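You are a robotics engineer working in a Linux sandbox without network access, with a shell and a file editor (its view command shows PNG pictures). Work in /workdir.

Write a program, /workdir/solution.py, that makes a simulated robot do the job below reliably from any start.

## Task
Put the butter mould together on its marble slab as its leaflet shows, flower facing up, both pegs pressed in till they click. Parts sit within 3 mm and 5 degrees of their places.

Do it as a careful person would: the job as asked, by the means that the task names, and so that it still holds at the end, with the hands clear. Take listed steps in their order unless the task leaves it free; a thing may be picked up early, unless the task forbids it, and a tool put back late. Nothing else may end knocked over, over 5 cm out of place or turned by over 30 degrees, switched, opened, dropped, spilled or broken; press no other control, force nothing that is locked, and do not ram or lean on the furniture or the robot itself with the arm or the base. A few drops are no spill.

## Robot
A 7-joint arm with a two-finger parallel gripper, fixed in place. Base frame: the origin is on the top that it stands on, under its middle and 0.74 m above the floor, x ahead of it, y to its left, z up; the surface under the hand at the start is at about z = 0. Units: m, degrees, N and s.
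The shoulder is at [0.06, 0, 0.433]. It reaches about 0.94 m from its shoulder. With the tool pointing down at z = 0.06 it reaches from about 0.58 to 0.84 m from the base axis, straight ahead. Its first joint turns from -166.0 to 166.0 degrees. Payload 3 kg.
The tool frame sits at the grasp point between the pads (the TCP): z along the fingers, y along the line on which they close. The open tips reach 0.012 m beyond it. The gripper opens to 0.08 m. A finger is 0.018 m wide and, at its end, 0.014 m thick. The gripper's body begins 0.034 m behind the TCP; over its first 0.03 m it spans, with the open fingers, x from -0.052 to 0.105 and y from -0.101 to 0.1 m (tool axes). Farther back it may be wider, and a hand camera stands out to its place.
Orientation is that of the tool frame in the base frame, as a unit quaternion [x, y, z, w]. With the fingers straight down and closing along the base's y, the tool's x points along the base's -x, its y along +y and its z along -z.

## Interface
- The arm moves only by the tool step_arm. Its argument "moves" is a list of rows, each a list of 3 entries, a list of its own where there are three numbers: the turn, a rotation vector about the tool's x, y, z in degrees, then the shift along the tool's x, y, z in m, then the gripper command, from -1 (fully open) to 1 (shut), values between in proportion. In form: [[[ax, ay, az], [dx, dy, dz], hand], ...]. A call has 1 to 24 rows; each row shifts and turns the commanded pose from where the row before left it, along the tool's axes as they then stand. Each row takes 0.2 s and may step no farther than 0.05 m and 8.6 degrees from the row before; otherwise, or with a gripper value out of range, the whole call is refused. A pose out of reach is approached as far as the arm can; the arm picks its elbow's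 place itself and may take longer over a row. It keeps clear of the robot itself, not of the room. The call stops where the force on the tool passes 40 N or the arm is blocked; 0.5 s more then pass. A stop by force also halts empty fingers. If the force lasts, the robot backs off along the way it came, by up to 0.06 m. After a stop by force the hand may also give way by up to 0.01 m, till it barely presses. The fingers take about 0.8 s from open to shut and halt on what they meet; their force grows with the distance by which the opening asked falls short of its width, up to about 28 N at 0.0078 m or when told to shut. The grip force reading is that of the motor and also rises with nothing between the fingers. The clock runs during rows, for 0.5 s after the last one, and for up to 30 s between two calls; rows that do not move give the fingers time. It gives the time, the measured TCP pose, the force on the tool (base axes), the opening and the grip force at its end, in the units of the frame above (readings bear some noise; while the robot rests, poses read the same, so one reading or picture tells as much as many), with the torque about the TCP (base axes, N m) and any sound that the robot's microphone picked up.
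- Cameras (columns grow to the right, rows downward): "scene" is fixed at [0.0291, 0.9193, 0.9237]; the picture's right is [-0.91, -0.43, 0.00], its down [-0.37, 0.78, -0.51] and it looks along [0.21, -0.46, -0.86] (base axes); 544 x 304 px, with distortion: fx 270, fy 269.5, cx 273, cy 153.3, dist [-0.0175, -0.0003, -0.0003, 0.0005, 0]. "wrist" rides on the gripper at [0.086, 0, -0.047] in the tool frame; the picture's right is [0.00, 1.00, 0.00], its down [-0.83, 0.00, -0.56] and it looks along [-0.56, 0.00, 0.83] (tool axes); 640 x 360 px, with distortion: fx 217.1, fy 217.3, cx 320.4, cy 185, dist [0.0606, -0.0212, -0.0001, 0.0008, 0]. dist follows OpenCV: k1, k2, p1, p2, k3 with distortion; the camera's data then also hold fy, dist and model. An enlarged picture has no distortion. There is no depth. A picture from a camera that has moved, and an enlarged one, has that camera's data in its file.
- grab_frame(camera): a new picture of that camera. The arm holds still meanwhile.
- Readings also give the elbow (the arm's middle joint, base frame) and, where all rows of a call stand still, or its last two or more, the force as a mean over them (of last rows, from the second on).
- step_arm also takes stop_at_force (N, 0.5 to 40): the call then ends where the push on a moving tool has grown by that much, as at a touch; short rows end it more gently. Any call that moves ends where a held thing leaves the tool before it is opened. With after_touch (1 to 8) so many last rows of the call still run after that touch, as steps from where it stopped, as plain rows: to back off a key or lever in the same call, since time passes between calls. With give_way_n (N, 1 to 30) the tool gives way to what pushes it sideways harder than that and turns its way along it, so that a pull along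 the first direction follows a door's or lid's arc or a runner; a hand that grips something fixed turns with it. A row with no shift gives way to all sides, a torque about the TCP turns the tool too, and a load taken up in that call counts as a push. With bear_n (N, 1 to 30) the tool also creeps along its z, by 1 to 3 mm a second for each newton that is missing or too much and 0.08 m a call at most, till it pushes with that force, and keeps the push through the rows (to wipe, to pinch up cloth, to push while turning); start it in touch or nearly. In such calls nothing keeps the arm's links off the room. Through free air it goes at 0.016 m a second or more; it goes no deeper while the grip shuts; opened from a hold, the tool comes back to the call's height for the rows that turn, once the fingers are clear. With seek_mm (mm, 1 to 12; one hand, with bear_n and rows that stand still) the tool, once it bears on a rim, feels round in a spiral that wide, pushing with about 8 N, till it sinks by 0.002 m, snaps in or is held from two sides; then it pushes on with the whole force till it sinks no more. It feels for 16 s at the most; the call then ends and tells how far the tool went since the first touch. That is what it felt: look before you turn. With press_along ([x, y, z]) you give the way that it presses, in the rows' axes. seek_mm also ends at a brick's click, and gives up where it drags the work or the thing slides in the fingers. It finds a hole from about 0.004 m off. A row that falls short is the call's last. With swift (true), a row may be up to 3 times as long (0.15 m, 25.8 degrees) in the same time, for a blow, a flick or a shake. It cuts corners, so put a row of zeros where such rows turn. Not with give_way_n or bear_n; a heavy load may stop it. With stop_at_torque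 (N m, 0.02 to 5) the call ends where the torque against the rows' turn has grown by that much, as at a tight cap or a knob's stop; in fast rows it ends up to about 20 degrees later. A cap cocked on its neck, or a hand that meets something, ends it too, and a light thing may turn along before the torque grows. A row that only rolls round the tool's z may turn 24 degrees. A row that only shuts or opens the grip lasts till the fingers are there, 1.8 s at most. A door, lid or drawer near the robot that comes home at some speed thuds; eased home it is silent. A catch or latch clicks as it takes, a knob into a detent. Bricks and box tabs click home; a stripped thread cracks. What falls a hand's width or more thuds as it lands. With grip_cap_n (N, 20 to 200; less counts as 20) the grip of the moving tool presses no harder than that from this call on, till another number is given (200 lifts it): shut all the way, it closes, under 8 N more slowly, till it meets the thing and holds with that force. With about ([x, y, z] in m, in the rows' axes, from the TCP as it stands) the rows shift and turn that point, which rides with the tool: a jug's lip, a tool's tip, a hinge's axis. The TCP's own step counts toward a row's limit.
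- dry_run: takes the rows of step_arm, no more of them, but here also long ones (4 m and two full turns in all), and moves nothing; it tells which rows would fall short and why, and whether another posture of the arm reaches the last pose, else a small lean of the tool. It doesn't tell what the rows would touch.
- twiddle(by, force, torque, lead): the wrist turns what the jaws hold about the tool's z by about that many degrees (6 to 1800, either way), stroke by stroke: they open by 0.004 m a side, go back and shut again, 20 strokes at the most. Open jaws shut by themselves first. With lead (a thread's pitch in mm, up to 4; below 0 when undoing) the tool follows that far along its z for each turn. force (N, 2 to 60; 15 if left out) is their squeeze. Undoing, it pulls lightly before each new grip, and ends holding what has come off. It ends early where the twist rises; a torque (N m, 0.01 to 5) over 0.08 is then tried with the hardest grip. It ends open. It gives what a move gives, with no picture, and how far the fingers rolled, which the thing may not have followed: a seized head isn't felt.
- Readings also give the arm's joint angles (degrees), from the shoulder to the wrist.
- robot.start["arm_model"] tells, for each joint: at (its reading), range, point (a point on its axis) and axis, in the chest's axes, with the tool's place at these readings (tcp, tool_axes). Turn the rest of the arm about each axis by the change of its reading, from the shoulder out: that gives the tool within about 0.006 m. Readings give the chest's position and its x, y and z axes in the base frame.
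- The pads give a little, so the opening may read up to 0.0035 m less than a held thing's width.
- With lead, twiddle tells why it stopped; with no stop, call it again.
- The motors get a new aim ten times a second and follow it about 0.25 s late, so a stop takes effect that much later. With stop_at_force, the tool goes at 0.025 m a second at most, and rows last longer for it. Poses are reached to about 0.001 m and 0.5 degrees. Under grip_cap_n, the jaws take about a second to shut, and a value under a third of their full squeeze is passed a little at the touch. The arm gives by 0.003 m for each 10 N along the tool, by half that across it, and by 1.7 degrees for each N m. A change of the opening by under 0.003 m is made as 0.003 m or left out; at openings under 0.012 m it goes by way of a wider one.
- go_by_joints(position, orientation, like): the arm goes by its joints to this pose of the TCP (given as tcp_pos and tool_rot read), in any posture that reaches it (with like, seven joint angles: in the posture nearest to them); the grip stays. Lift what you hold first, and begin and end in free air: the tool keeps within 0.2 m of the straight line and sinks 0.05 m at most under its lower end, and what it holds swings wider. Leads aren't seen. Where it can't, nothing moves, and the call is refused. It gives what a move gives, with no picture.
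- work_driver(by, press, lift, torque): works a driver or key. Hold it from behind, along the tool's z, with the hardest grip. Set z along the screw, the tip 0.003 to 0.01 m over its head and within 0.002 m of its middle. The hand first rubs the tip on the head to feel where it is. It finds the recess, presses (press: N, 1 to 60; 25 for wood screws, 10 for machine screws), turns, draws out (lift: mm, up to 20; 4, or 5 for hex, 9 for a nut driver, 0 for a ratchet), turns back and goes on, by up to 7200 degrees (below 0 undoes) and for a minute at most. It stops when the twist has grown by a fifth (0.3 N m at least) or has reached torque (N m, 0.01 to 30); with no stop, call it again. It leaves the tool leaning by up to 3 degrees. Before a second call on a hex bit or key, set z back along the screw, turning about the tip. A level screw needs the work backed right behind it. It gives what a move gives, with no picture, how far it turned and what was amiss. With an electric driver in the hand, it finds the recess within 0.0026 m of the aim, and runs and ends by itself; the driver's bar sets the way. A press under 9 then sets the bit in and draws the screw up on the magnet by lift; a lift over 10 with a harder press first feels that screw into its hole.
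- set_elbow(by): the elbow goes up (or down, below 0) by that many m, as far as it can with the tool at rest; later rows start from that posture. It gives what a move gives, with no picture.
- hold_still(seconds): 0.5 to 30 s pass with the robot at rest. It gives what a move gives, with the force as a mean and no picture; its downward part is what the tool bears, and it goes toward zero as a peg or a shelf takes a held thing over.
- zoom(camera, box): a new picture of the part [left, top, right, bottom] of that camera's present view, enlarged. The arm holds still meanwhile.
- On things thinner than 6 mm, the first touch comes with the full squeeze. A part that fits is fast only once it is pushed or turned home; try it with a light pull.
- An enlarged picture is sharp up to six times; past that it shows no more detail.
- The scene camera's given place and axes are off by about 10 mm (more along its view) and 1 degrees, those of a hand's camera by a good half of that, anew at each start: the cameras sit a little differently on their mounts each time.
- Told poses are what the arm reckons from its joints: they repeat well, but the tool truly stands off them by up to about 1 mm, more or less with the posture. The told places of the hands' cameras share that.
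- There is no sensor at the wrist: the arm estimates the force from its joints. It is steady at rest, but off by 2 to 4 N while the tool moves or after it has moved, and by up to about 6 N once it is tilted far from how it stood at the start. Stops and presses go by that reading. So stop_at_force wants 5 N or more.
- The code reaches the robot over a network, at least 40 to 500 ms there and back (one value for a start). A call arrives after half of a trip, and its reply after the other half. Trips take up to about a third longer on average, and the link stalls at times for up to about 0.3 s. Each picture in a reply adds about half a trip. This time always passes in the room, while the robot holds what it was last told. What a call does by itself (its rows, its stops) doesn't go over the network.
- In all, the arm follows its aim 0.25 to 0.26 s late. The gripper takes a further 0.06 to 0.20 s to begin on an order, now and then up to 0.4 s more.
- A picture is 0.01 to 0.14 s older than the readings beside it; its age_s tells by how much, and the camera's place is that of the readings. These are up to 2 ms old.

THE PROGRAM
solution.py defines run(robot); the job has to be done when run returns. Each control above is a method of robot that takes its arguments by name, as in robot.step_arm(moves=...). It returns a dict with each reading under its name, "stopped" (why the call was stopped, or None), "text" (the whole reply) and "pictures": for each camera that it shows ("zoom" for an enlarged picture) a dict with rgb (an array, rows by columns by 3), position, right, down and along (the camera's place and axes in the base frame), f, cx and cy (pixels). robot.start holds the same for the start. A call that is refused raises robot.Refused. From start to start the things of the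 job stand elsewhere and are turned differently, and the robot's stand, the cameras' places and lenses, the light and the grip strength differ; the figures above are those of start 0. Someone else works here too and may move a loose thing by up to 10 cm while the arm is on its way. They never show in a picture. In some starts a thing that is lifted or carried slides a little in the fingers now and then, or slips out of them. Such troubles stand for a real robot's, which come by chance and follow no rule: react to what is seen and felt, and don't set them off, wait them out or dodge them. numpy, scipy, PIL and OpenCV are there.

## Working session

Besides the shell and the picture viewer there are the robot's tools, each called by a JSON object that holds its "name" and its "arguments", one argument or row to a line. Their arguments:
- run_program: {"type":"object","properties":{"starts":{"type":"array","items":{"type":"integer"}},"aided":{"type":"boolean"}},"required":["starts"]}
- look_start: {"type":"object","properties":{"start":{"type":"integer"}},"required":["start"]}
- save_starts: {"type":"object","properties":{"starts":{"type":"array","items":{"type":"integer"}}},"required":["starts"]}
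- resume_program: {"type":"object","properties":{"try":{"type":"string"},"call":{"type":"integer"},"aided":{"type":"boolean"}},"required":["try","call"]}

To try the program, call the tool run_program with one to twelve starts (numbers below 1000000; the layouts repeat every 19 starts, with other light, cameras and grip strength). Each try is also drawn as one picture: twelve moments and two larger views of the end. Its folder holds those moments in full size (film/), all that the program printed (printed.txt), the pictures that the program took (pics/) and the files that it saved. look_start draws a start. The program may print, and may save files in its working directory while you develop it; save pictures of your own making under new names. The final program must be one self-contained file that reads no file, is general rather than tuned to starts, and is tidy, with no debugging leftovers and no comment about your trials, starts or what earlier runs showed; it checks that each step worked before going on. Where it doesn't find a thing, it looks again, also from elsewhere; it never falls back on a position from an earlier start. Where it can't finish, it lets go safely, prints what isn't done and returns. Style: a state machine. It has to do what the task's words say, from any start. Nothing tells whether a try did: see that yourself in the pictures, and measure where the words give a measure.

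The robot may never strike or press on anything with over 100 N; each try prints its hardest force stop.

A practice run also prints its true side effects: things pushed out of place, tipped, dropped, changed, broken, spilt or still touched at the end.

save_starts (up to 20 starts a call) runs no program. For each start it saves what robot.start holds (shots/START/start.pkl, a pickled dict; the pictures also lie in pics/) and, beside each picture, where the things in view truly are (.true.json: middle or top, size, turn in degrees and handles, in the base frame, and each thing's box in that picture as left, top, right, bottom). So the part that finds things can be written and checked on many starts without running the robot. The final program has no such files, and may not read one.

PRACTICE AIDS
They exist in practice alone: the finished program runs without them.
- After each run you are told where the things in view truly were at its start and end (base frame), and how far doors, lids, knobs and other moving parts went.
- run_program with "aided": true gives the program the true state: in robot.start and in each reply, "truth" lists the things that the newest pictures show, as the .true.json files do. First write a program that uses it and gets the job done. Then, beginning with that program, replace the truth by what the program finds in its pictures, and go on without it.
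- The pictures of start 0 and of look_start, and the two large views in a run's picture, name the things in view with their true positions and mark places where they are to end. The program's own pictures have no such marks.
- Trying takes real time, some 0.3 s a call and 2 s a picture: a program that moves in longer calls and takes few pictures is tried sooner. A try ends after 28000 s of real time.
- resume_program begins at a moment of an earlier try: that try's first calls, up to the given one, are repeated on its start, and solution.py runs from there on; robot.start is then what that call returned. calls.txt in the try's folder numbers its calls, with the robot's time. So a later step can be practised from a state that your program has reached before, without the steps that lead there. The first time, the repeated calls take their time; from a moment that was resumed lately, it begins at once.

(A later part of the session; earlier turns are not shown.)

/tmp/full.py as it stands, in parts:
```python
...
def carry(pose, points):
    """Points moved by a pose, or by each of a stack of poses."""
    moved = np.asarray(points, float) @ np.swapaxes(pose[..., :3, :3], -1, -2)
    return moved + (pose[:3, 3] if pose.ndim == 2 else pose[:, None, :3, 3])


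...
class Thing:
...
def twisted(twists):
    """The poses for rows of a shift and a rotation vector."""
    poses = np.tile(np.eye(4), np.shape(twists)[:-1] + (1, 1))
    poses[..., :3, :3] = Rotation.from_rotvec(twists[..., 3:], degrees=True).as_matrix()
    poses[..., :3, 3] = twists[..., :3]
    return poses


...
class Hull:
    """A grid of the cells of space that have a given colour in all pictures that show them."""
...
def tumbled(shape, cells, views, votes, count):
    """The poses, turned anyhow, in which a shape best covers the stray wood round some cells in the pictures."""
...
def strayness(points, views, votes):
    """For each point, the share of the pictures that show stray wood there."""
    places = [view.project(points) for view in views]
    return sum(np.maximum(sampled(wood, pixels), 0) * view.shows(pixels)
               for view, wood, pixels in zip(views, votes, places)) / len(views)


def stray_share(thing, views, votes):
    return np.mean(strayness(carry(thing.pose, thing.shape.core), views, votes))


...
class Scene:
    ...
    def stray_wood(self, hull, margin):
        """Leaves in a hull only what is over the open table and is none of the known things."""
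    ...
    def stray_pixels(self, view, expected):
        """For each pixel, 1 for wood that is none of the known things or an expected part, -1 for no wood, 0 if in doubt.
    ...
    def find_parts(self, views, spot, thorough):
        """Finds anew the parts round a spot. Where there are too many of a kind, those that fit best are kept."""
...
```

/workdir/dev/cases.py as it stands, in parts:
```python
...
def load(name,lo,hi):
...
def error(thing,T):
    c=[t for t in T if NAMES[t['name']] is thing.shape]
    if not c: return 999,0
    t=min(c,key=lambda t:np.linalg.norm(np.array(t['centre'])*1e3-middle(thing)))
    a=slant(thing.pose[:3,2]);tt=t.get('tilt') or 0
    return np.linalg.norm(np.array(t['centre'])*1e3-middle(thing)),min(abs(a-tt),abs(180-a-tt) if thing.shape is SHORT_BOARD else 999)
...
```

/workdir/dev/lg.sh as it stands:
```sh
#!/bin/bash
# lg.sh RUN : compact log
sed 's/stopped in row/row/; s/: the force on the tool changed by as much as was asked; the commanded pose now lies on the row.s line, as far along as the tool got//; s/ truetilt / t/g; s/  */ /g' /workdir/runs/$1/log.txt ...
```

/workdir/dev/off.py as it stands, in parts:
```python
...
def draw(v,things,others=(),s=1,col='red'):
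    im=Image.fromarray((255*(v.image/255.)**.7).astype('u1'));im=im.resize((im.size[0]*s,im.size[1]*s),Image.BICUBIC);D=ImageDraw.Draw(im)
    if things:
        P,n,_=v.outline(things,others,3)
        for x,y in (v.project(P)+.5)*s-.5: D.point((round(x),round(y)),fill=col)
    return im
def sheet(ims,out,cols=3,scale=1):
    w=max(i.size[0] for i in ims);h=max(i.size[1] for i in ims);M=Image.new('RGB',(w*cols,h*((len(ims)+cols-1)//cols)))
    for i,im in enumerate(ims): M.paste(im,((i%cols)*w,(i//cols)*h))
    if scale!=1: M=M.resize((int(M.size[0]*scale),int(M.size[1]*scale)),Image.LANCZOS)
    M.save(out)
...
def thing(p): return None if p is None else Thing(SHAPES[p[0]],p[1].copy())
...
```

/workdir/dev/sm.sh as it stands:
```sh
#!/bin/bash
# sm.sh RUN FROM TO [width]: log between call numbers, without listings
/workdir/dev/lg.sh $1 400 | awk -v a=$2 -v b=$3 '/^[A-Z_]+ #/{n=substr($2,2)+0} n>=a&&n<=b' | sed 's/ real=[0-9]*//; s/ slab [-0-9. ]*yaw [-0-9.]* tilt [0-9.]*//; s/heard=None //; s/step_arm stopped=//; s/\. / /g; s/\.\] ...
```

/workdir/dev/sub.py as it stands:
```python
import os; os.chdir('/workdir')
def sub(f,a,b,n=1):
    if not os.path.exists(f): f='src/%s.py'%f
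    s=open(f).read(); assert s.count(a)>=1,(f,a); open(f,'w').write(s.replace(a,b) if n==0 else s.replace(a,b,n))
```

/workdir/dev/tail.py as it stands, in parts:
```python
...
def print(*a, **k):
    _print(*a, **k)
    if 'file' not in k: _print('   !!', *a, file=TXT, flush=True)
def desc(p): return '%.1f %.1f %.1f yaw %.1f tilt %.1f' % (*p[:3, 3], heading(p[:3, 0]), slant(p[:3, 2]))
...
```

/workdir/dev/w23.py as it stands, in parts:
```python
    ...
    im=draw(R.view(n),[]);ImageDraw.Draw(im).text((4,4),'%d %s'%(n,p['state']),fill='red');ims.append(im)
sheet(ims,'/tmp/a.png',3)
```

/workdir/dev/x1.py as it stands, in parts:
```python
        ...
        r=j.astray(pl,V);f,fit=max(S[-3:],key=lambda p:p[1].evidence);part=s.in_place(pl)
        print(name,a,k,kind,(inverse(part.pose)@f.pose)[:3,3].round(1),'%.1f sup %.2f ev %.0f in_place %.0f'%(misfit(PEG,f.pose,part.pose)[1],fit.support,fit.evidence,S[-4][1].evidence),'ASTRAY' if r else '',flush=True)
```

```bash
cd /workdir/dev; export OMP_NUM_THREADS=1; cat > y1.py <<'EOF'
from cases import *
import full
name,lo,hi=sys.argv[1].replace('_','_start'),int(sys.argv[2]),int(sys.argv[3])
j,V,spot,T=load(name,lo,hi);s=j.scene
print(spot,[(t['name'],np.round(np.array(t['centre'])*1e3),t.get('tilt')) for t in T if np.linalg.norm((np.array(t['centre'])*1e3-spot)[:2])<200])
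ex=full.examine
def e2(thing,views,others,doubt,fitter=locate):
    r=ex(thing,views,others,doubt,fitter)
    e=error(r[0],T)
    if e[0]<25 and r[0].shape in s0: print('   ',fitter.__name__,thing.shape.name,desc(r[0].pose),'sup %.2f ev %.0f'%(r[1].support,r[1].evidence),'err %.0f %.0f'%e)
    return r
s0=set(s.missing);print([x.name for x in s0])
full.examine=e2
lumps=Hull.lumps
def l2(self,spot):
    r=lumps(self,spot);print('lumps',[(len(c),c.mean(0).round().tolist()) for c in r]);return r
Hull.lumps=l2
t0=time.time();s.find_parts(V,spot,True);print(time.time()-t0)
for t in s.loose: print(t.shape.name,desc(t.pose),'%.2f'%t.support,error(t,T))
sheet([draw(v,[t for t in s.loose]) for v in V],'/tmp/a.png',3)
EOF
python y1.py 037_114 290 296
```

```text
[150.69 577.36  40.23] [('long mould board', array([228., 481.,  55.]), 0), ('long mould board', array([296., 474.,  55.]), 0), ('short mould board', array([152., 496.,   5.]), 90), ('carved flower print', array([263., 477.,  27.]), 0)]
['short board']
lumps [(16666, [247.0, 481.0, 75.0]), (112, [121.0, 484.0, 9.0]), (3048, [209.0, 782.0, 58.0]), (101, [220.0, 372.0, 50.0]), (1009, [326.0, 356.0, 75.0])]
    locate short board 171.6 465.9 12.7 yaw 27.3 tilt 95.9 sup 0.60 ev 31 err 6 6
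    locate short board 147.7 524.0 5.0 yaw -132.0 tilt 78.7 sup 0.27 ev -27 err 24 11
    locate short board 149.5 527.2 14.7 yaw -138.3 tilt 90.2 sup 0.29 ev -28 err 23 0
    locate short board 144.3 532.8 21.9 yaw -145.6 tilt 105.6 sup 0.40 ev -7 err 19 16
    locate short board 194.1 480.5 11.0 yaw 57.1 tilt 94.8 sup 0.27 ev -33 err 14 5
    locate short board 148.5 531.3 11.6 yaw -140.5 tilt 86.1 sup 0.34 ev -24 err 21 4
    locate short board 176.9 477.8 20.8 yaw 34.9 tilt 108.9 sup 0.38 ev -14 err 15 19
    locate short board 140.6 517.7 19.3 yaw -117.3 tilt 98.5 sup 0.27 ev -28 err 21 9
    locate short board 200.1 494.9 8.1 yaw 76.9 tilt 93.8 sup 0.26 ev -30 err 16 4
    locate short board 140.8 527.4 9.7 yaw -152.4 tilt 89.6 sup 0.45 ev 2 err 7 0
    locate short board 168.7 468.7 7.0 yaw 0.0 tilt 92.7 sup 0.37 ev -11 err 18 3
    locate short board 175.1 468.2 19.5 yaw 29.7 tilt 101.1 sup 0.52 ev 17 err 10 11
    locate short board 174.1 473.2 24.9 yaw -151.0 tilt 113.2 sup 0.39 ev -12 err 7 23
    locate short board 173.1 472.3 20.5 yaw -151.1 tilt 112.4 sup 0.37 ev -15 err 2 22
    locate short board 164.5 476.2 44.7 yaw -153.3 tilt 129.2 sup 0.50 ev 13 err 18 39
    locate short board 186.5 518.2 5.5 yaw -45.1 tilt 57.5 sup 0.32 ev -29 err 23 32
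    locate short board 189.0 494.4 28.6 yaw -120.8 tilt 103.9 sup 0.32 ev -26 err 18 14
    locate short board 148.9 528.8 6.0 yaw -175.5 tilt 57.5 sup 0.20 ev -59 err 23 33
    locate short board 183.0 517.0 18.4 yaw -57.6 tilt 85.1 sup 0.48 ev 9 err 17 5
    locate short board 175.8 480.6 34.7 yaw -156.4 tilt 123.7 sup 0.38 ev -12 err 11 34
    locate short board 183.0 514.6 9.1 yaw -61.5 tilt 88.7 sup 0.65 ev 45 err 5 1
    locate short board 156.0 506.9 -4.7 yaw -150.0 tilt 37.5 sup 0.24 ev -44 err 21 53
    locate short board 177.4 528.5 0.1 yaw 167.1 tilt 60.2 sup 0.35 ev -18 err 22 30
    locate short board 171.4 465.5 13.3 yaw 27.0 tilt 95.8 sup 0.62 ev 34 err 6 6
    locate short board 146.8 523.8 5.0 yaw -131.7 tilt 78.9 sup 0.26 ev -27 err 24 11
    locate short board 140.4 527.2 15.7 yaw -151.1 tilt 89.3 sup 0.44 ev 0 err 12 1
    locate short board 137.1 528.6 18.8 yaw -147.3 tilt 105.0 sup 0.41 ev -6 err 10 15
    locate short board 193.6 479.6 10.8 yaw 55.6 tilt 94.9 sup 0.32 ev -22 err 14 5
    locate short board 142.9 533.5 9.1 yaw -151.6 tilt 86.4 sup 0.39 ev -12 err 11 4
    locate short board 177.0 478.2 20.0 yaw 34.8 tilt 108.4 sup 0.38 ev -13 err 15 18
    locate short board 140.7 518.8 19.2 yaw -118.1 tilt 98.9 sup 0.27 ev -27 err 21 9
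    locate short board 196.8 494.5 9.2 yaw 74.3 tilt 93.9 sup 0.25 ev -32 err 14 4
    locate short board 140.5 527.1 8.7 yaw -152.3 tilt 89.2 sup 0.48 ev 9 err 6 1
    locate short board 170.9 468.4 7.0 yaw 0.9 tilt 92.1 sup 0.31 ev -21 err 20 2
    locate short board 173.0 467.0 19.4 yaw 29.4 tilt 101.0 sup 0.55 ev 22 err 9 11
    locate short board 174.4 473.5 24.1 yaw -150.4 tilt 113.0 sup 0.37 ev -15 err 6 23
    locate short board 172.8 472.1 19.5 yaw -151.0 tilt 112.0 sup 0.38 ev -12 err 2 22
    locate short board 164.8 476.2 45.6 yaw -152.3 tilt 128.6 sup 0.47 ev 6 err 19 39
    locate short board 186.7 518.3 5.0 yaw -45.4 tilt 57.7 sup 0.30 ev -33 err 22 32
    locate short board 189.2 493.2 27.9 yaw -121.9 tilt 103.7 sup 0.34 ev -21 err 17 14
    locate short board 148.4 529.6 7.3 yaw -175.9 tilt 58.2 sup 0.22 ev -55 err 24 32
    locate short board 183.1 516.0 16.9 yaw -59.3 tilt 85.5 sup 0.50 ev 14 err 15 4
    locate short board 175.8 480.5 34.0 yaw -155.7 tilt 124.2 sup 0.42 ev -4 err 10 34
    locate short board 183.0 514.7 8.7 yaw -61.7 tilt 89.6 sup 0.69 ev 53 err 4 0
    locate short board 170.1 515.0 -4.9 yaw -146.6 tilt 37.3 sup 0.29 ev -33 err 22 53
    locate short board 180.0 530.3 3.0 yaw 165.1 tilt 62.1 sup 0.35 ev -19 err 24 28
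    refine short board 183.0 514.6 8.7 yaw -61.8 tilt 89.7 sup 0.70 ev 53 err 4 0
    refine short board 182.9 514.7 8.2 yaw -61.8 tilt 89.8 sup 0.70 ev 55 err 4 0
    refine short board 183.0 514.1 6.4 yaw -61.9 tilt 90.7 sup 0.82 ev 82 err 2 1
    locate short board 183.0 514.1 6.0 yaw -61.9 tilt 90.8 sup 0.82 ev 83 err 2 1
27.938812971115112
short board 245.0 812.8 28.3 yaw 83.5 tilt 108.6 0.83 (np.float64(1.708855369802245), 1.3615554967542494)
short board 183.0 514.1 6.4 yaw -61.9 tilt 90.7 0.69 (np.float64(1.89134226863607), 0.6806104194633633)
yoke 303.6 101.3 4.1 yaw 110.2 tilt 4.3 0.90 (np.float64(1.4094345852416321), 0.7375222810437965)
yoke 280.0 182.0 7.6 yaw -0.1 tilt 0.9 0.86 (np.float64(1.8021174658685937), 0.8796024676058568)
peg 370.0 181.7 7.6 yaw 77.1 tilt 0.2 0.76 (np.float64(1.5521182032093332), 0.17800535067325843)
peg 369.8 131.6 7.5 yaw 142.7 tilt 0.2 0.75 (np.float64(1.4890511641615352), 0.17412511913149278)
plunger 355.1 278.3 8.1 yaw 89.9 tilt 0.1 0.78 (np.float64(1.1712428433386022), 0.12250228396735456)
```

View /tmp/a.png

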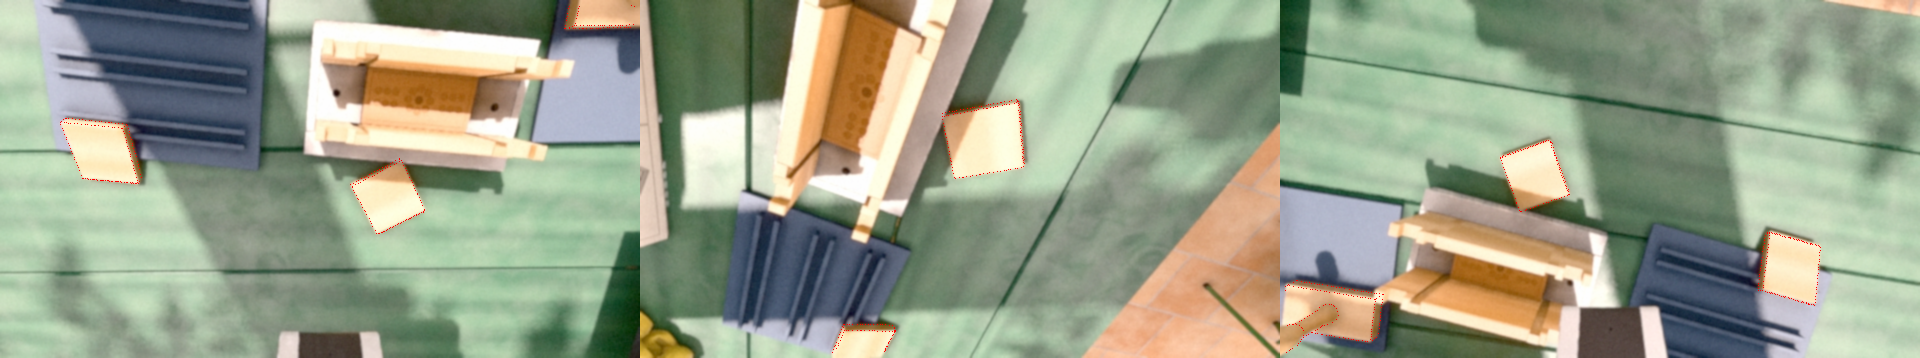

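```bash
cd /workdir; cat src/b_shapes.py | sed -n 1,279p
```

```text
# ---------------------------------------------------------------------------------------- boxes

@dataclass
class Boxes:
    """Boxes in space, each with a pose and three half sizes."""
    poses: np.ndarray
    halves: np.ndarray

    @staticmethod
    def around(corner_sets):
        low = np.array([corners.min(0) for corners in corner_sets])
        high = np.array([corners.max(0) for corners in corner_sets])
        return Boxes(np.array([shift(*middle) for middle in (low + high) / 2]), (high - low) / 2)

    def __add__(self, other):
        return Boxes(np.concatenate([self.poses, other.poses]), np.concatenate([self.halves, other.halves]))

    def moved(self, pose):
        return Boxes(pose @ self.poses, self.halves)

    def planes(self):
        normals = np.concatenate([self.poses[:, :3, :3], -self.poses[:, :3, :3]], 2).transpose(0, 2, 1)
        depths = np.einsum('nkj,nj->nk', normals, self.poses[:, :3, 3]) + np.tile(self.halves, 2)
        return np.concatenate([normals, -depths[..., None]], 2)

    def clearance(self, carriers, others, limit=30.):
        """For each pose that carries these boxes, the gap to the other boxes, told up to a limit."""
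        poses = carriers[:, None] @ self.poses
        extent = (np.abs(poses[..., :3, :3]) * self.halves[:, None]).sum(-1)
        other_extent = (np.abs(others.poses[:, :3, :3]) * others.halves[:, None]).sum(-1)
        low, high = (poses[..., :3, 3] - extent).min((0, 1), initial=1e9), (poses[..., :3, 3] + extent).max((0, 1), initial=-1e9)
        about = (np.abs(others.poses[:, :3, 3] - (low + high) / 2) < (high - low) / 2 + other_extent + limit).all(1)
        others, other_extent = Boxes(others.poses[about], others.halves[about]), other_extent[about]
        near = np.ones(poses.shape[:2] + (len(others.poses),), bool)
        for axis in range(3):
            near &= (np.abs(poses[..., axis, 3, None] - others.poses[:, axis, 3])
                     < extent[..., axis, None] + other_extent[:, axis] + limit)
        carrier, own, other = np.nonzero(near)
        a, b = poses[carrier, own], others.poses[other]
        turn = a[:, :3, :3].transpose(0, 2, 1) @ b[:, :3, :3]
        offset = np.einsum('nji,nj->ni', a[:, :3, :3], b[:, :3, 3] - a[:, :3, 3])
        edges = turn.transpose(0, 2, 1)
        axes = np.concatenate([np.broadcast_to(np.eye(3), edges.shape), edges]
                              + [unit(np.cross(axis, edges) + 1e-6) for axis in (X, Y, Z)], 1)
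        gap = (np.abs(axes @ offset[..., None]) - np.abs(axes) @ self.halves[own, :, None]
               - np.abs(axes @ turn) @ others.halves[other, :, None])
        least = np.full(len(carriers), limit)
        np.minimum.at(least, carrier, gap[..., 0].max(1, initial=-np.inf))
        return least


def block(x, y, z, chamfer=0.):
    """The corners of a box with a chamfered top; x and y are half widths or spans."""
    x, y = (sorted(span) if np.ndim(span) else (-span, span) for span in (x, y))
    levels = (0, z[0]), (0, z[1] - chamfer), (chamfer, z[1])
    return np.array([(a, b, height) for inset, height in levels
                     for a in (x[0] + inset, x[1] - inset) for b in (y[0] + inset, y[1] - inset)], float)


def pillar(radius, z):
    """Boxes that together make an upright eight-sided prism."""
    plank = Boxes.around([block(radius, radius * math.tan(math.pi / 8), z)])
    return sum((plank.moved(spin(angle * Z)) for angle in (45, 90, 135)), plank)


def lathe(*profile, x=0., y=0.):
    """The corners of a round, convex body with this profile of (radius, height)."""
    return np.array([radius * towards(angle) + (x, y, height)
                     for radius, height in profile for angle in range(9, 360, 18)])


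def mirrored(*bodies, axis=X):
    return [corners * (1 - flip * axis) for corners in bodies for flip in (0, 2)]


# --------------------------------------------------------------------------------------- shapes

def spaced(points, count):
    """An even choice of at most so many points."""
    return points[np.random.default_rng(0).permutation(len(points))[:count]]


class Shape:
    """A kind of thing: convex bodies, the lines drawn on them, and how it may be taken and put.

    Gates are the heights over its place at which a part is about to pass something closely; drops are
    the heights at which it may be let go.
    """

    def __init__(self, name, colour, bodies, drawing=(), symmetry=2, reversible=False, pinches=(), gates=(), drops=(0.,)):
        self.name, self.colour, self.pinches, self.gates, self.drops = name, colour, pinches, gates, drops
        self.round = symmetry > 2
        self.corners = np.concatenate(bodies)
        ends = [np.eye(4), shift(z=self.corners[:, 2].max()) @ spin(180 * X)][:1 + reversible]
        self.symmetries = np.array([spin(360 / symmetry * i * Z) @ end for end in ends for i in range(symmetry)])
        self.boxes = Boxes.around(bodies)
        hulls = [ConvexHull(corners) for corners in bodies]
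        self.planes = [np.unique(hull.equations.round(6), axis=0) for hull in hulls]
        self.size = np.ptp(self.corners, axis=0)
        self.volume = sum(hull.volume for hull in hulls)
        self.sample_volume()
        self.sample_edges(hulls, drawing)

    def depth(self, points):
        """How far points are outside the shape; inside it is below 0."""
        return np.min([(points @ planes[:, :3].T + planes[:, 3]).max(-1) for planes in self.planes], 0)

    def sample_volume(self):
        rind = max(4., self.size.max() / 25)
        low, high = self.corners.min(0) - 2.5 * rind, self.corners.max(0) + 2.5 * rind
        points = np.random.default_rng(0).uniform(low, high, (12000, 3))
        depth = self.depth(points)
        self.centre = (self.symmetries @ np.append(points[depth < 0].mean(0), 1)).mean(0)[:3]
        self.core = points[depth < -1][:100]
        self.rind = points[(depth > rind) & (depth < 2.5 * rind)]
        self.skin = points[np.abs(depth + .7) < .7][:150]
        self.outwards = unit(np.transpose([self.depth(self.skin + .1 * axis) - self.depth(self.skin) for axis in (X, Y, Z)]))

    def sample_edges(self, hulls, drawing):
        """Points along all edges. A sharp edge shows as a line, any other only as a silhouette."""
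        lines = [(loop[i - 1], loop[i], Z, Z, (True, False, 0)) for loop in drawing for i in range(len(loop))]
        for hull in hulls:
            turned = len(hull.points) > 24
            for face, neighbours in enumerate(hull.neighbors):
                for other in neighbours[neighbours > face]:
                    normals = hull.equations[[face, other], :3]
                    fold = normals[0] @ normals[1]
                    if fold < .9999:
                        ends = hull.points[np.intersect1d(hull.simplices[face], hull.simplices[other])]
                        lines.append((*ends, *normals, (fold < .4 or not turned, True, turned)))
        start, end, first, second, kind = np.array(lines, float).transpose(1, 0, 2)
        self.pitch = max(.8, self.size.max() / 200)
        counts = np.maximum(1, np.linalg.norm(end - start, axis=1) / self.pitch).astype(int)
        line = np.repeat(np.arange(len(lines)), counts)
        share = np.concatenate([(np.arange(count) + .5) / count for count in counts])
        points = start[line] + share[:, None] * (end - start)[line]
        along, first, second = unit(end - start)[line], first[line], second[line]
        sharp, folded, turned = kind[line].T > 0
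        buried = sum(self.depth(points + .15 * (a * first + b * np.cross(along, first))) < 0
                     for a, b, _ in map(towards, np.arange(22.5, 360, 45)))
        keep = (buried < 8) & ~(sharp & folded & (np.abs(buried - 4) <= turned))
        self.points, self.along, self.sharp = points[keep], along[keep], sharp[keep]
        self.normals = np.stack([first, second], 1)[keep]
        self.rank = np.arange(keep.sum()) * .618034 % 1

    def squared(self, pose):
        """The same pose, but a round shape is rolled so that one of its pinches is level."""
        return pose @ spin(heading(pose[2, :2]) * Z) if self.round else pose

    @cached_property
    def stances(self):
        """The poses in which it rests on a level top at the origin and may be tipped by 3 degrees, the upright one first."""
        planes = np.unique(ConvexHull(self.corners).equations.round(5), axis=0)
        ups, poses = [], []
        for plane in planes[planes[:, 2].argsort()]:
            up = -plane[:3]
            pose = spin(swing(up, Z) if up[2] > -.999 else 180 * X)
            pose[:3, 3] = -(pose[:3, :3] @ self.centre) * (1, 1, 0) - plane[3] * Z
            spread = carry(pose, self.centre)[2] * math.radians(3)
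            under = carry(inverse(pose), [spread * towards(angle) for angle in range(0, 360, 90)])
            alike = [abs(up[2] - other[2]) < .02 if self.round else (self.symmetries[:, :3, :3] @ up @ other).max() > .98
                     for other in ups]
            if (under @ planes[:, :3].T + planes[:, 3]).max() < .02 and not any(alike):
                ups.append(up)
                poses.append(self.squared(pose))
        return poses


@dataclass
class Pinch:
    """A way of taking a part: the line on which the jaws close, the width there, the places for the TCP."""
    axis: np.ndarray
    width: float
    places: np.ndarray


def disc(radius, x, y, z):
    return lathe((radius, z), x=x, y=y)


def all_round(width, offsets, heights):
    return [Pinch(towards(angle), width, carry(spin(angle * Z), grid([0], both_ways(*offsets), heights)))
            for angle in range(0, 180, 30)]


def both_ways(*values):
    return sorted({sign * value for value in values for sign in (1, -1)})


SLAB = Shape(
    'slab', 'white',
    [block(110, 65, (0, 16)), block(54.4, 27.5, (16, 20)), *mirrored(block(110, (40.3, 65), (16, 24), 1), axis=Y),
     *mirrored(block((100.4, 110), 40.3, (16, 24), 1), block((54.4, 100.4), 27.5, (16, 24), 1))],
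    mirrored(disc(4.4, 82, 0, 24)))
PRINT = Shape(
    'flower print', 'wood', [block(54, 27, (0, 14))],
    [disc(4.2, 0, 0, 14), *(disc(3.85, *11.1 * towards(angle)[:2], 14) for angle in range(0, 360, 45)),
     *(disc(3.6, x, y, 14) for x in both_ways(24.4, 32.9, 41.4) for y in (-5.75, 5.75)),
     grid((-49.7, 49.7), (-22.7, 22.7), [14])[[0, 1, 3, 2]]],
    pinches=[Pinch(Y, 54, grid(both_ways(0, 15, 30, 40, 46), [0], (-5.5, -3, 7, 14, 17.5, 19.5))),
             Pinch(Z, 14, grid(both_ways(0, 20, 42), both_ways(0, 15), [7]))],
    gates=(12,), drops=(0, 2))
LONG_BOARD = Shape(
    'long board', 'wood',
    [block(54.6, 6, (0, 78), 1),
     *mirrored(block((54.6, 65.4), (-2, 6), (0, 78)), block((65.4, 100), 6, (0, 68)),
               block((65.4, 72.6), 6, (68, 78), 1), block((91.4, 100), 6, (68, 78), 1))],
    symmetry=1,
    pinches=[Pinch(Y, 12, np.concatenate([grid(both_ways(0, 15, 30, 42), [0], (12, 66)),
                                          grid(both_ways(86), [0], (12, 39, 58))])),
             Pinch(Z, 78, grid(both_ways(0, 20, 40, 62), both_ways(0, 8, 10, 12), [39]))],
    gates=(25, 12))
SHORT_BOARD = Shape(
    'short board', 'wood', [block(31.5, 5, (0, 70), 1.2)], reversible=True,
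    pinches=[Pinch(Y, 10, grid(both_ways(0, 10, 20), [0], (12, 35, 58, 64))),
             Pinch(X, 63, grid([0], both_ways(0, 9, 10.5, 12), (12, 35, 58))),
             Pinch(Z, 70, grid(both_ways(0, 20), both_ways(0, 9, 10.5, 12), [35]))],
    gates=(76,))
PLAIN_BOARD = Shape('short board', 'wood', [block(31.5, 5, (0, 70))], pinches=SHORT_BOARD.pinches)
YOKE = Shape(
    'yoke', 'wood', [block(53.75, 9, (12, 28)), *mirrored(block((40.2, 53.75), 9, (0, 12)))],
    [disc(4.5, 0, 0, 28)],
    pinches=[Pinch(Y, 18, np.concatenate([grid(both_ways(0, 15, 30, 44), [0], (-3, 7, 14, 22, 28, 31)),
                                          grid(both_ways(0, 15, 30), [0], [33])])),
             Pinch(Z, 16, grid(both_ways(0, 24), both_ways(0, 5, 8, 13), [20])),
             Pinch(Z, 28, grid(both_ways(47), both_ways(0, 6, 10, 14), [14]))],
    gates=(28,), drops=(0, 3.5, 5.5))
PEG = Shape(
    'peg', 'wood',
    [lathe((2.5, 0), (4, 1.5), (4, 84)), lathe((9, 84), (9, 96)), lathe((9, 96), (10.5, 99), (10.5, 102.5), (8.5, 105))],
    symmetry=12,
    pinches=[*all_round(18, (0, 4.5, 8), [87]), *all_round(20.5, (0, 6, 10), [97]),
             Pinch(Y, 8, grid(both_ways(6, 8, 10), [0], (25, 45, 68)))],
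    gates=(90,), drops=(11, 14, 17))
PLUNGER = Shape(
    'plunger', 'wood',
    [block(54, 27, (0, 14)), lathe((12, 14), (9, 27)), lathe((9, 27), (9, 56)),
     lathe((9, 56), (13, 65), (13, 89), (10, 92))],
    pinches=[*all_round(26, (0, 4.5, 8), (76, 80)), Pinch(Z, 14, grid(both_ways(35), both_ways(12, 22), [7]))],
    gates=(68,))
TRAY = Shape('tray', 'blue', [block(115, 95, (0, 8), 1)])
RAILS = Shape('rails', 'blue', mirrored(block(100, (7, 11), (0, 10)), axis=Y))
HOLDER = Shape('peg holder', 'blue', [lathe((8.5, 0), (8.5, 25))])
LEAFLET = Shape(
    'leaflet', 'white', [np.concatenate([grid((-210, 210), (-96, 96), [0]), grid((-210, 210), [55], [264])])], symmetry=1)
LEAFLET.boxes = (Boxes.around([block(212, 4, (0, 305))]).moved(shift(y=-96) @ spin(-29.8 * X))
                 + Boxes.around([block(210, (0, 96), (0, 160))]))

# The steps of the leaflet: the parts of each step and their places on the slab.
STEPS = [
    (PRINT, [shift(0, 0, 20)]),
    (LONG_BOARD, [half @ shift(0, 33.9, 16) for half in SLAB.symmetries]),
    (SHORT_BOARD, [half @ shift(60, 0, 24) @ spin(90 * Z) for half in SLAB.symmetries]),
    (YOKE, [half @ shift(82, 0, 72) @ spin(90 * Z) for half in SLAB.symmetries]),
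    (PEG, [half @ shift(82, 0, 16) for half in SLAB.symmetries]),
    (PLUNGER, [shift(0, 0, 34)]),
]


@dataclass(eq=False)
class Thing:
    shape: Shape
    pose: np.ndarray
    support: float = 0.
    slack: bool = False

    @property
    def centre(self):
        return carry(self.pose, self.shape.centre)

    @property
    def boxes(self):
        return self.shape.boxes.moved(self.pose)

    @property
    def surroundings(self):
        return carry(self.pose, 1.2 * self.shape.corners - .2 * self.shape.centre)
```

```bash
cd /workdir/dev; export OMP_NUM_THREADS=1; ./sm.sh 037_start142 335 420 160 | grep -v '^ \(plunger\|peg\|check\)' | head -40; python y1.py 037_142 347 353
```

```text
 #341 go_by_joints stopped=the held thing left the tool; the commanded pose is now the measured one heard=thud f=[1.3, 1.3, 0.0] tcp=[ 186.7 -237.5 211.8] w=0.0
 #341 posture off [-27.3 -12.5 -6.8 167.6 -26.7 51.4 -19.3] [-43.7 -0.4 -11.4 156.9 -14.5 58.2 -11.1]
 !! bring: the part slipped out of the fingers
INSPECT #341 t=762
SEARCH #347 t=772
SEARCH #353 t=783
SEARCH #375 t=828
SEARCH #381 t=854
SEARCH #389 t=873
SEARCH #398 t=896
SEARCH #407 t=918
SEARCH #412 t=936
[ 186.28 -236.88   40.19] [('long mould board', array([282., -96.,  55.]), 0), ('walnut yoke', array([ 238., -173.,   86.]), 0), ('long mould board', array([ 323., -150.,   55.]), 0), ('short mould board', array([ 255., -159.,   59.]), 0), ('carved flower print', array([ 302., -123.,   27.]), 0), ('butter plunger', array([ 232., -322.,   54.]), 0), ('boxwood peg', array([ 266., -293.,   26.]), 90)]
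['peg']
lumps [(15643, [280.0, -325.0, 87.0]), (26254, [315.0, -121.0, 79.0])]
12.05208945274353
plunger 232.4 -321.8 8.1 yaw 44.5 tilt 0.3 0.79 (np.float64(0.461622524141977), 0.3152911688304439)
```

View /tmp/a.png

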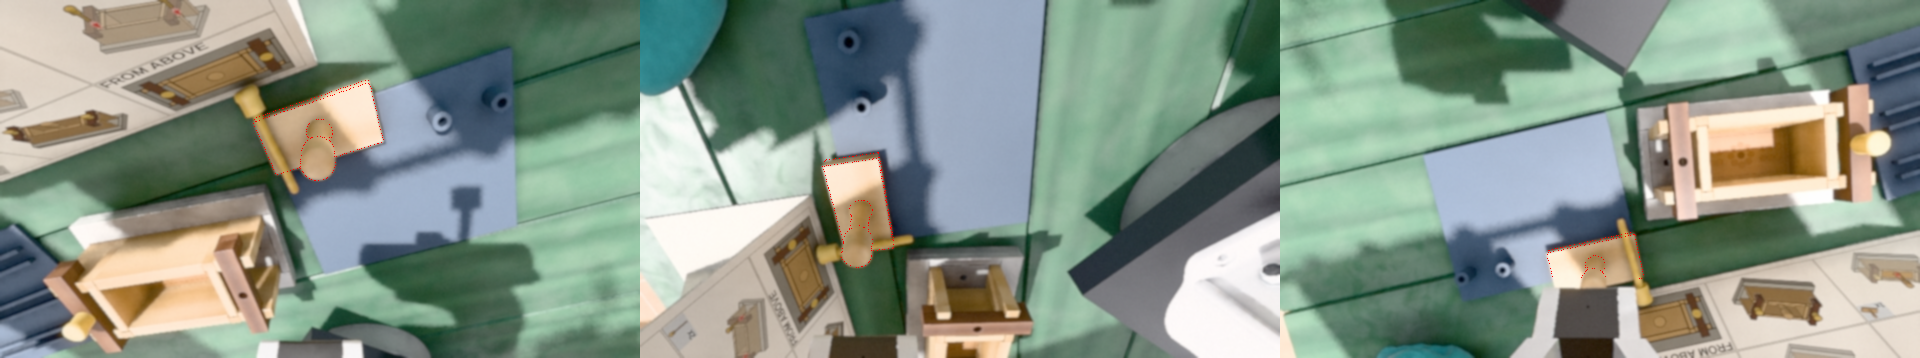

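```bash
cd /workdir/dev; export OMP_NUM_THREADS=1; cat > y2.py <<'EOF'
from cases import *
import full
name,lo,hi=sys.argv[1].replace('_','_start'),int(sys.argv[2]),int(sys.argv[3])
j,V,spot,T=load(name,lo,hi);s=j.scene
votes=[s.stray_pixels(v,[]) for v in V]
sheet([Image.fromarray(np.clip(128+127*w,0,255).astype('u1')).convert('RGB') for w in votes],'/tmp/a.png',3)
hull=s.stray_wood(Hull(V,'wood',(*spot[:2]-240,2),(*spot[:2]+240,150),4),3)
for c in hull.lumps(spot):
    st=strayness(c,V,votes);print(len(c),c.mean(0).round(),[(st>x).sum() for x in (.1,.2,.3,.5,.7)],c[st>.3].mean(0))
    for shape in set(s.missing):
      for p in tumbled(shape,c,V,votes,12):
        t=Thing(shape,p);print('  ',desc(p),error(t,T),stray_share(t,V,votes))
EOF
python y2.py 037_142 347 353; grep -n "def clear_of" -A14 ../src/d_vision.py; grep -n "def beyond" -A10 ../src/d_vision.py
```

```text
15634 [ 280. -325.   87.] [np.int64(1163), np.int64(1038), np.int64(881), np.int64(137), np.int64(60)] [ 272.66 -321.55   62.2 ]
   237.3 -318.4 104.0 yaw -123.7 tilt 146.8 (np.float64(44.925206699440274), 56.81773003288512) 0.47980154
   245.9 -329.4 93.4 yaw -8.2 tilt 145.9 (np.float64(39.16156844209345), 55.88663872635641) 0.31344935
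   303.3 -347.4 112.4 yaw 4.1 tilt 160.3 (np.float64(61.96551444758826), 70.32408473043017) 0.34015822
   274.4 -327.7 112.4 yaw 6.0 tilt 165.3 (np.float64(49.700429378348346), 75.27844166044261) 0.2886256
   247.3 -295.5 91.7 yaw -12.2 tilt 144.6 (np.float64(28.514019007258806), 54.640380043065164) 0.27411044
   276.8 -369.8 91.7 yaw 33.1 tilt 143.1 (np.float64(57.04202068579307), 53.07588294166936) 0.2849285
   320.3 -334.5 100.6 yaw 33.9 tilt 160.3 (np.float64(56.6106462259059), 70.32758193540917) 0.3406171
   221.7 -286.2 109.3 yaw -115.8 tilt 164.9 (np.float64(52.338509880440284), 74.93048207033107) 0.47131312
   222.0 -326.2 70.8 yaw 8.2 tilt 125.2 (np.float64(31.61769249546082), 35.209012663612995) 0.25344294
   292.3 -357.3 118.5 yaw 175.1 tilt 154.1 (np.float64(66.0553293189175), 64.07338283543052) 0.25126192
   227.4 -256.6 31.3 yaw 43.5 tilt 80.5 (np.float64(14.136105264431873), 9.476291212157932) 0.25924155
   226.7 -323.9 93.1 yaw 83.3 tilt 133.0 (np.float64(41.26129243342661), 43.007822286486885) 0.24233073
26254 [ 315. -121.   79.] [np.int64(647), np.int64(171), np.int64(65), np.int64(0), np.int64(0)] [ 300.87 -198.11   74.8 ]
   237.3 -214.2 116.1 yaw 106.1 tilt 156.4 (np.float64(112.16060261990131), 66.39116354259716) 0.12166323
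   217.6 -183.4 113.4 yaw 109.1 tilt 166.4 (np.float64(124.07746965140211), 76.39388383443551) 0.1304557
   260.5 -217.3 101.3 yaw 93.9 tilt 148.6 (np.float64(106.13452095286944), 58.60665472346534) 0.08615546
   225.8 -194.2 125.6 yaw 92.5 tilt 169.1 (np.float64(118.60287970427581), 79.08231946715043) 0.12200656
   273.0 -218.9 102.2 yaw -100.5 tilt 163.9 (np.float64(91.80270463164292), 73.89451195788342) 0.095846355
   246.8 -164.9 121.9 yaw 93.1 tilt 171.5 (np.float64(132.29797356742455), 81.52359375564657) 0.07921299
   252.0 -223.1 123.8 yaw 137.0 tilt 152.7 (np.float64(107.9424250240937), 62.6553608862441) 0.09819351
   208.1 -155.1 106.4 yaw 160.6 tilt 147.9 (np.float64(130.01622441051262), 57.93775130959588) 0.10218614
   233.5 -211.7 100.1 yaw 102.5 tilt 156.3 (np.float64(107.16991688147074), 66.3354502773982) 0.097060144
   216.4 -137.4 20.5 yaw 35.3 tilt 84.4 (np.float64(116.36594625139544), 5.5555651609706445) 0.08692243
   237.0 -214.8 111.4 yaw 173.3 tilt 149.5 (np.float64(92.15424970298061), 59.475645083161766) 0.08156766
   243.9 -228.6 109.2 yaw 89.4 tilt 153.6 (np.float64(97.58853767942544), 63.63179952065471) 0.10823181
111:    def clear_of(self, boxes):
112-        """Which pixels show none of these boxes."""
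113-        free = np.ones(self.image.shape[:2], np.float32)
114-        for pose, half in zip(boxes.poses, boxes.halves):
115-            pixels = self.project(carry(pose, (half + 1) * grid(*[np.linspace(-1, 1, 5)] * 3)))
116-            pixels = pixels[pixels[:, 0] > -1e4].astype(np.int32)
117-            if len(pixels):
118-                cv2.fillConvexPoly(free, cv2.convexHull(pixels), 0)
119-        return free
120-
121-    @cached_property
122-    def unblocked(self):
123-        return self.clear_of(self.hand)
124-
125-    @property
132:    def beyond(self, known):
133-        """The same picture, but edges that these things account for no longer count; each octant has a bit for that."""
134-        view = copy(self)
135-        points, normals, _ = self.outline(known, [], 1)
136-        marks, (columns, rows) = np.zeros((8, *self.taken.shape), np.uint8), self.project(points).round().astype(int).T
137-        marks[(octants(normals) + [[-1], [0], [1]]) % 8, rows, columns] = 1
138-        view.taken = self.taken | sum(cv2.dilate(layer, np.ones((5, 5))) << bit for bit, layer in enumerate(marks))
139-        return view
140-
141-    def spread_edges(self, radius):
142-        """Maps of how near an edge is, for eight directions."""
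```

View /tmp/a.png

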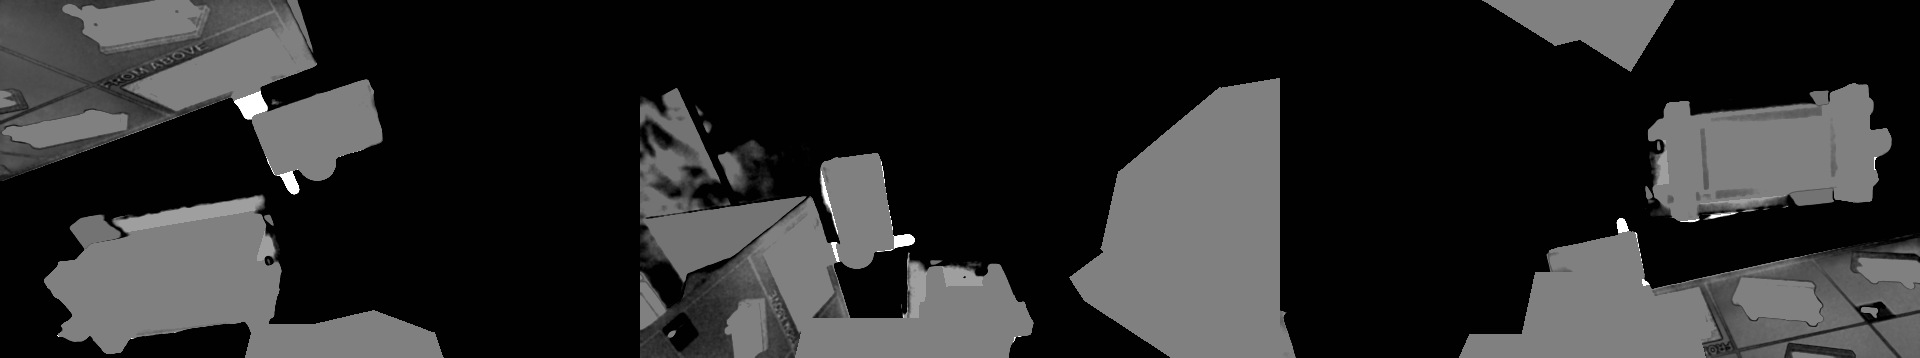

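```bash
cd /workdir/dev; export OMP_NUM_THREADS=1; python - <<'EOF'
from sub import sub
sub('d_vision_find','''def tumbled(shape, cells, views, votes, count):
    """The poses, turned anyhow, in which a shape best covers the stray wood round some cells in the pictures."""
''','''def tumbled(shape, cells, views, votes, count, lying):
    """The poses, lying low or turned anyhow, in which a shape best covers the stray wood round some cells in the pictures."""
''')
sub('d_vision_find','''Rotation.random(2000, random)
    for spread''','''Rotation.random(2000, random)
    if lying:
        stances = twisted(random.uniform(0, 360, (2000, 1)) * np.eye(6)[5]) @ random.choice(shape.stances, 2000)
        middles[:, 2] = carry(stances, [shape.centre])[:, 0, 2] + random.choice((0, 0, 8, 16, 22), 2000)
        turned = Rotation.from_matrix(stances[:, :3, :3])
    for spread''')
sub('d_vision_find','''        noise = random.normal(0, spread, (len(parents), 6)) * (np.arange(len(parents)) % 40 > 0)[:, None]
''','''        noise = random.normal(0, spread, (len(parents), 6)) * (np.arange(len(parents)) % 40 > 0)[:, None]
        noise[:, 2:5] *= .2 if lying else 1
''')
sub('f_scene','''            fallen = [Thing(shape, pose) for cells in lumps[:3] for pose in tumbled(shape, cells, views, votes, 12)]
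''','''            fallen = [Thing(shape, pose) for cells in lumps[:3] for count, lying in ((11, False), (5, True))
                      for pose in tumbled(shape, cells, views, votes, count, lying)]
''')
EOF
cd /workdir/dev; sed -i 's/tumbled(shape,c,V,votes,12)/tumbled(shape,c,V,votes,5,True)/' y2.py; python y2.py 037_142 347 353; python y2.py 037_114 290 296;  python y1.py 037_142 347 353
```

```text
15634 [ 280. -325.   87.] [np.int64(1163), np.int64(1038), np.int64(881), np.int64(137), np.int64(60)] [ 272.66 -321.55   62.2 ]
   297.5 -325.2 107.2 yaw -55.3 tilt 173.2 (np.float64(50.06975516127111), 83.2066264913031) 0.3477083
   231.8 -261.6 113.9 yaw -91.3 tilt 177.6 (np.float64(56.837744930935784), 87.62845634513437) 0.5181723
   294.7 -325.3 126.1 yaw 146.3 tilt 176.8 (np.float64(62.841202010375966), 86.78896951937438) 0.27039063
   302.6 -335.8 26.1 yaw -13.2 tilt 87.2 (np.float64(5.113832779189476), 2.829941370713783) 0.31864285
   229.2 -254.8 21.4 yaw 112.1 tilt 87.6 (np.float64(3.842289239983112), 2.354514755110955) 0.31609702
26254 [ 315. -121.   79.] [np.int64(647), np.int64(171), np.int64(65), np.int64(0), np.int64(0)] [ 300.87 -198.11   74.8 ]
   360.2 -146.5 17.3 yaw 29.3 tilt 85.5 (np.float64(125.71831588437196), 85.51986163364046) 0.15497082
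   351.2 -153.4 7.2 yaw 10.7 tilt 82.2 (np.float64(117.31620677091259), 7.835457436626385) 0.16400446
   238.4 -179.9 121.5 yaw 47.6 tilt 177.9 (np.float64(125.46179207359458), 87.8636416195676) 0.11166419
   272.0 -217.6 119.2 yaw -157.5 tilt 173.8 (np.float64(90.19227991805502), 83.8387261240828) 0.10225508
   260.4 -225.1 16.7 yaw 8.5 tilt 91.2 (np.float64(108.0659862833504), 1.1876183833521594) 0.15055038
16666 [247. 481.  75.] [np.int64(3748), np.int64(2885), np.int64(2578), np.int64(2114), np.int64(1577)] [179.2  501.06  36.85]
   186.4 477.2 4.9 yaw 35.9 tilt 90.3 (np.float64(16.905542821293764), 0.29542804611509155) 0.6283746
   137.2 512.4 4.2 yaw -113.5 tilt 88.7 (np.float64(17.462843190911236), 1.3261014852580217) 0.5988179
   151.0 521.8 4.1 yaw -133.8 tilt 88.4 (np.float64(24.258810454334473), 1.6324307652917298) 0.56416017
   174.6 532.0 4.6 yaw 179.5 tilt 87.9 (np.float64(22.27934385723516), 2.103038725023964) 0.63683736
   154.6 533.8 6.4 yaw -167.2 tilt 90.1 (np.float64(11.069735470583895), 0.07026351995799018) 0.5767653
112 [121. 484.   9.] [np.int64(108), np.int64(103), np.int64(97), np.int64(78), np.int64(36)] [120.38 485.41   9.3 ]
   163.8 491.5 -1.0 yaw -135.1 tilt 8.3 (np.float64(32.594002423138015), 81.74646429749994) 0.51629287
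   156.3 493.1 10.7 yaw -149.4 tilt 9.3 (np.float64(40.493082575865465), 80.65028225672859) 0.41408166
   150.4 497.7 -2.1 yaw -127.0 tilt 1.0 (np.float64(27.9367168764674), 89.03083273775437) 0.44774464
   154.1 483.3 23.2 yaw -145.8 tilt 2.3 (np.float64(54.453782021797636), 87.708097687888) 0.35312808
   154.9 485.2 8.9 yaw -107.0 tilt 6.3 (np.float64(41.50406125679285), 83.68186165351278) 0.36896148
3048 [209. 782.  58.] [np.int64(15), np.int64(10), np.int64(5), np.int64(2), np.int64(0)] [196.29 778.96  14.8 ]
   200.1 806.4 13.2 yaw 85.9 tilt 4.8 (np.float64(34.51003950602664), 65.2261366194059) 0.0042447913
   190.7 803.5 22.3 yaw 101.6 tilt 6.7 (np.float64(46.54183825023289), 63.286694343079006) 0.0
   193.8 811.2 13.4 yaw 109.6 tilt 1.2 (np.float64(37.242585224350016), 68.84102306783981) 0.0026041665
   198.0 796.0 22.9 yaw 75.6 tilt 7.7 (np.float64(46.930975710937645), 62.298851958290214) 0.0
   231.0 815.4 6.5 yaw 85.2 tilt 0.2 (np.float64(32.43465000085538), 69.813101769784) 0.0
101 [220. 372.  50.] [np.int64(0), np.int64(0), np.int64(0), np.int64(0), np.int64(0)] [nan nan nan]
   223.9 407.1 1.8 yaw 78.1 tilt 1.9 (np.float64(118.72196388445616), 88.14251227589477) 0.0
   246.7 387.9 1.6 yaw 59.7 tilt 6.2 (np.float64(143.46506287009478), 83.83764025904901) 0.08314562
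   242.4 375.7 -0.6 yaw 76.5 tilt 3.1 (np.float64(151.51993605732372), 86.89412512448804) 0.032092977
   233.1 389.2 -0.9 yaw 55.9 tilt 3.6 (np.float64(135.05414656816353), 86.44145116003713) 0.05251851
   271.0 402.9 35.4 yaw 148.6 tilt 93.4 (np.float64(143.37066348615872), 3.401321779742972) 0.045983206
1009 [326. 356.  75.] [np.int64(3), np.int64(1), np.int64(1), np.int64(0), np.int64(0)] [330.69 345.36  26.  ]
   284.7 400.9 7.6 yaw 100.7 tilt 3.6 (np.float64(165.7709808213156), 86.43444666778905) 0.020814834
   355.5 286.6 52.5 yaw -123.9 tilt 87.3 (np.float64(263.4219350128926), 2.747857919855477) 0.003203125
   363.8 278.3 38.5 yaw -153.3 tilt 90.5 (np.float64(271.4234496669576), 0.48798324630737966) 0.0
   347.8 286.8 36.5 yaw 161.9 tilt 91.3 (np.float64(260.1332375772241), 1.3130804629367532) 0.0023673577
   339.3 294.6 48.0 yaw -150.5 tilt 89.3 (np.float64(250.1292781558845), 0.7295705026608488) 0.0025
[ 186.28 -236.88   40.19] [('long mould board', array([282., -96.,  55.]), 0), ('walnut yoke', array([ 238., -173.,   86.]), 0), ('long mould board', array([ 323., -150.,   55.]), 0), ('short mould board', array([ 255., -159.,   59.]), 0), ('carved flower print', array([ 302., -123.,   27.]), 0), ('butter plunger', array([ 232., -322.,   54.]), 0), ('boxwood peg', array([ 266., -293.,   26.]), 90)]
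['peg']
lumps [(15643, [280.0, -325.0, 87.0]), (26254, [315.0, -121.0, 79.0])]
    locate peg 228.5 -259.0 11.7 yaw 96.8 tilt 81.6 sup 0.67 ev 21 err 7 8
    locate peg 228.3 -258.9 13.7 yaw 94.6 tilt 82.2 sup 0.67 ev 20 err 5 8
14.928411722183228
plunger 232.4 -321.8 8.1 yaw 44.5 tilt 0.3 0.79 (np.float64(0.461622524141977), 0.3152911688304439)/workdir/dev/y2.py:9: RuntimeWarning: Mean of empty slice.
  st=strayness(c,V,votes);print(len(c),c.mean(0).round(),[(st>x).sum() for x in (.1,.2,.3,.5,.7)],c[st>.3].mean(0))
numpy/_core/_methods.py:136: RuntimeWarning: invalid value encountered in divide
  ret = um.true_divide(
```

```bash
cd /workdir/dev; export OMP_NUM_THREADS=1; python y2.py 037_114 290 296 >/dev/null 2>&1
```

```text
(no output)
```

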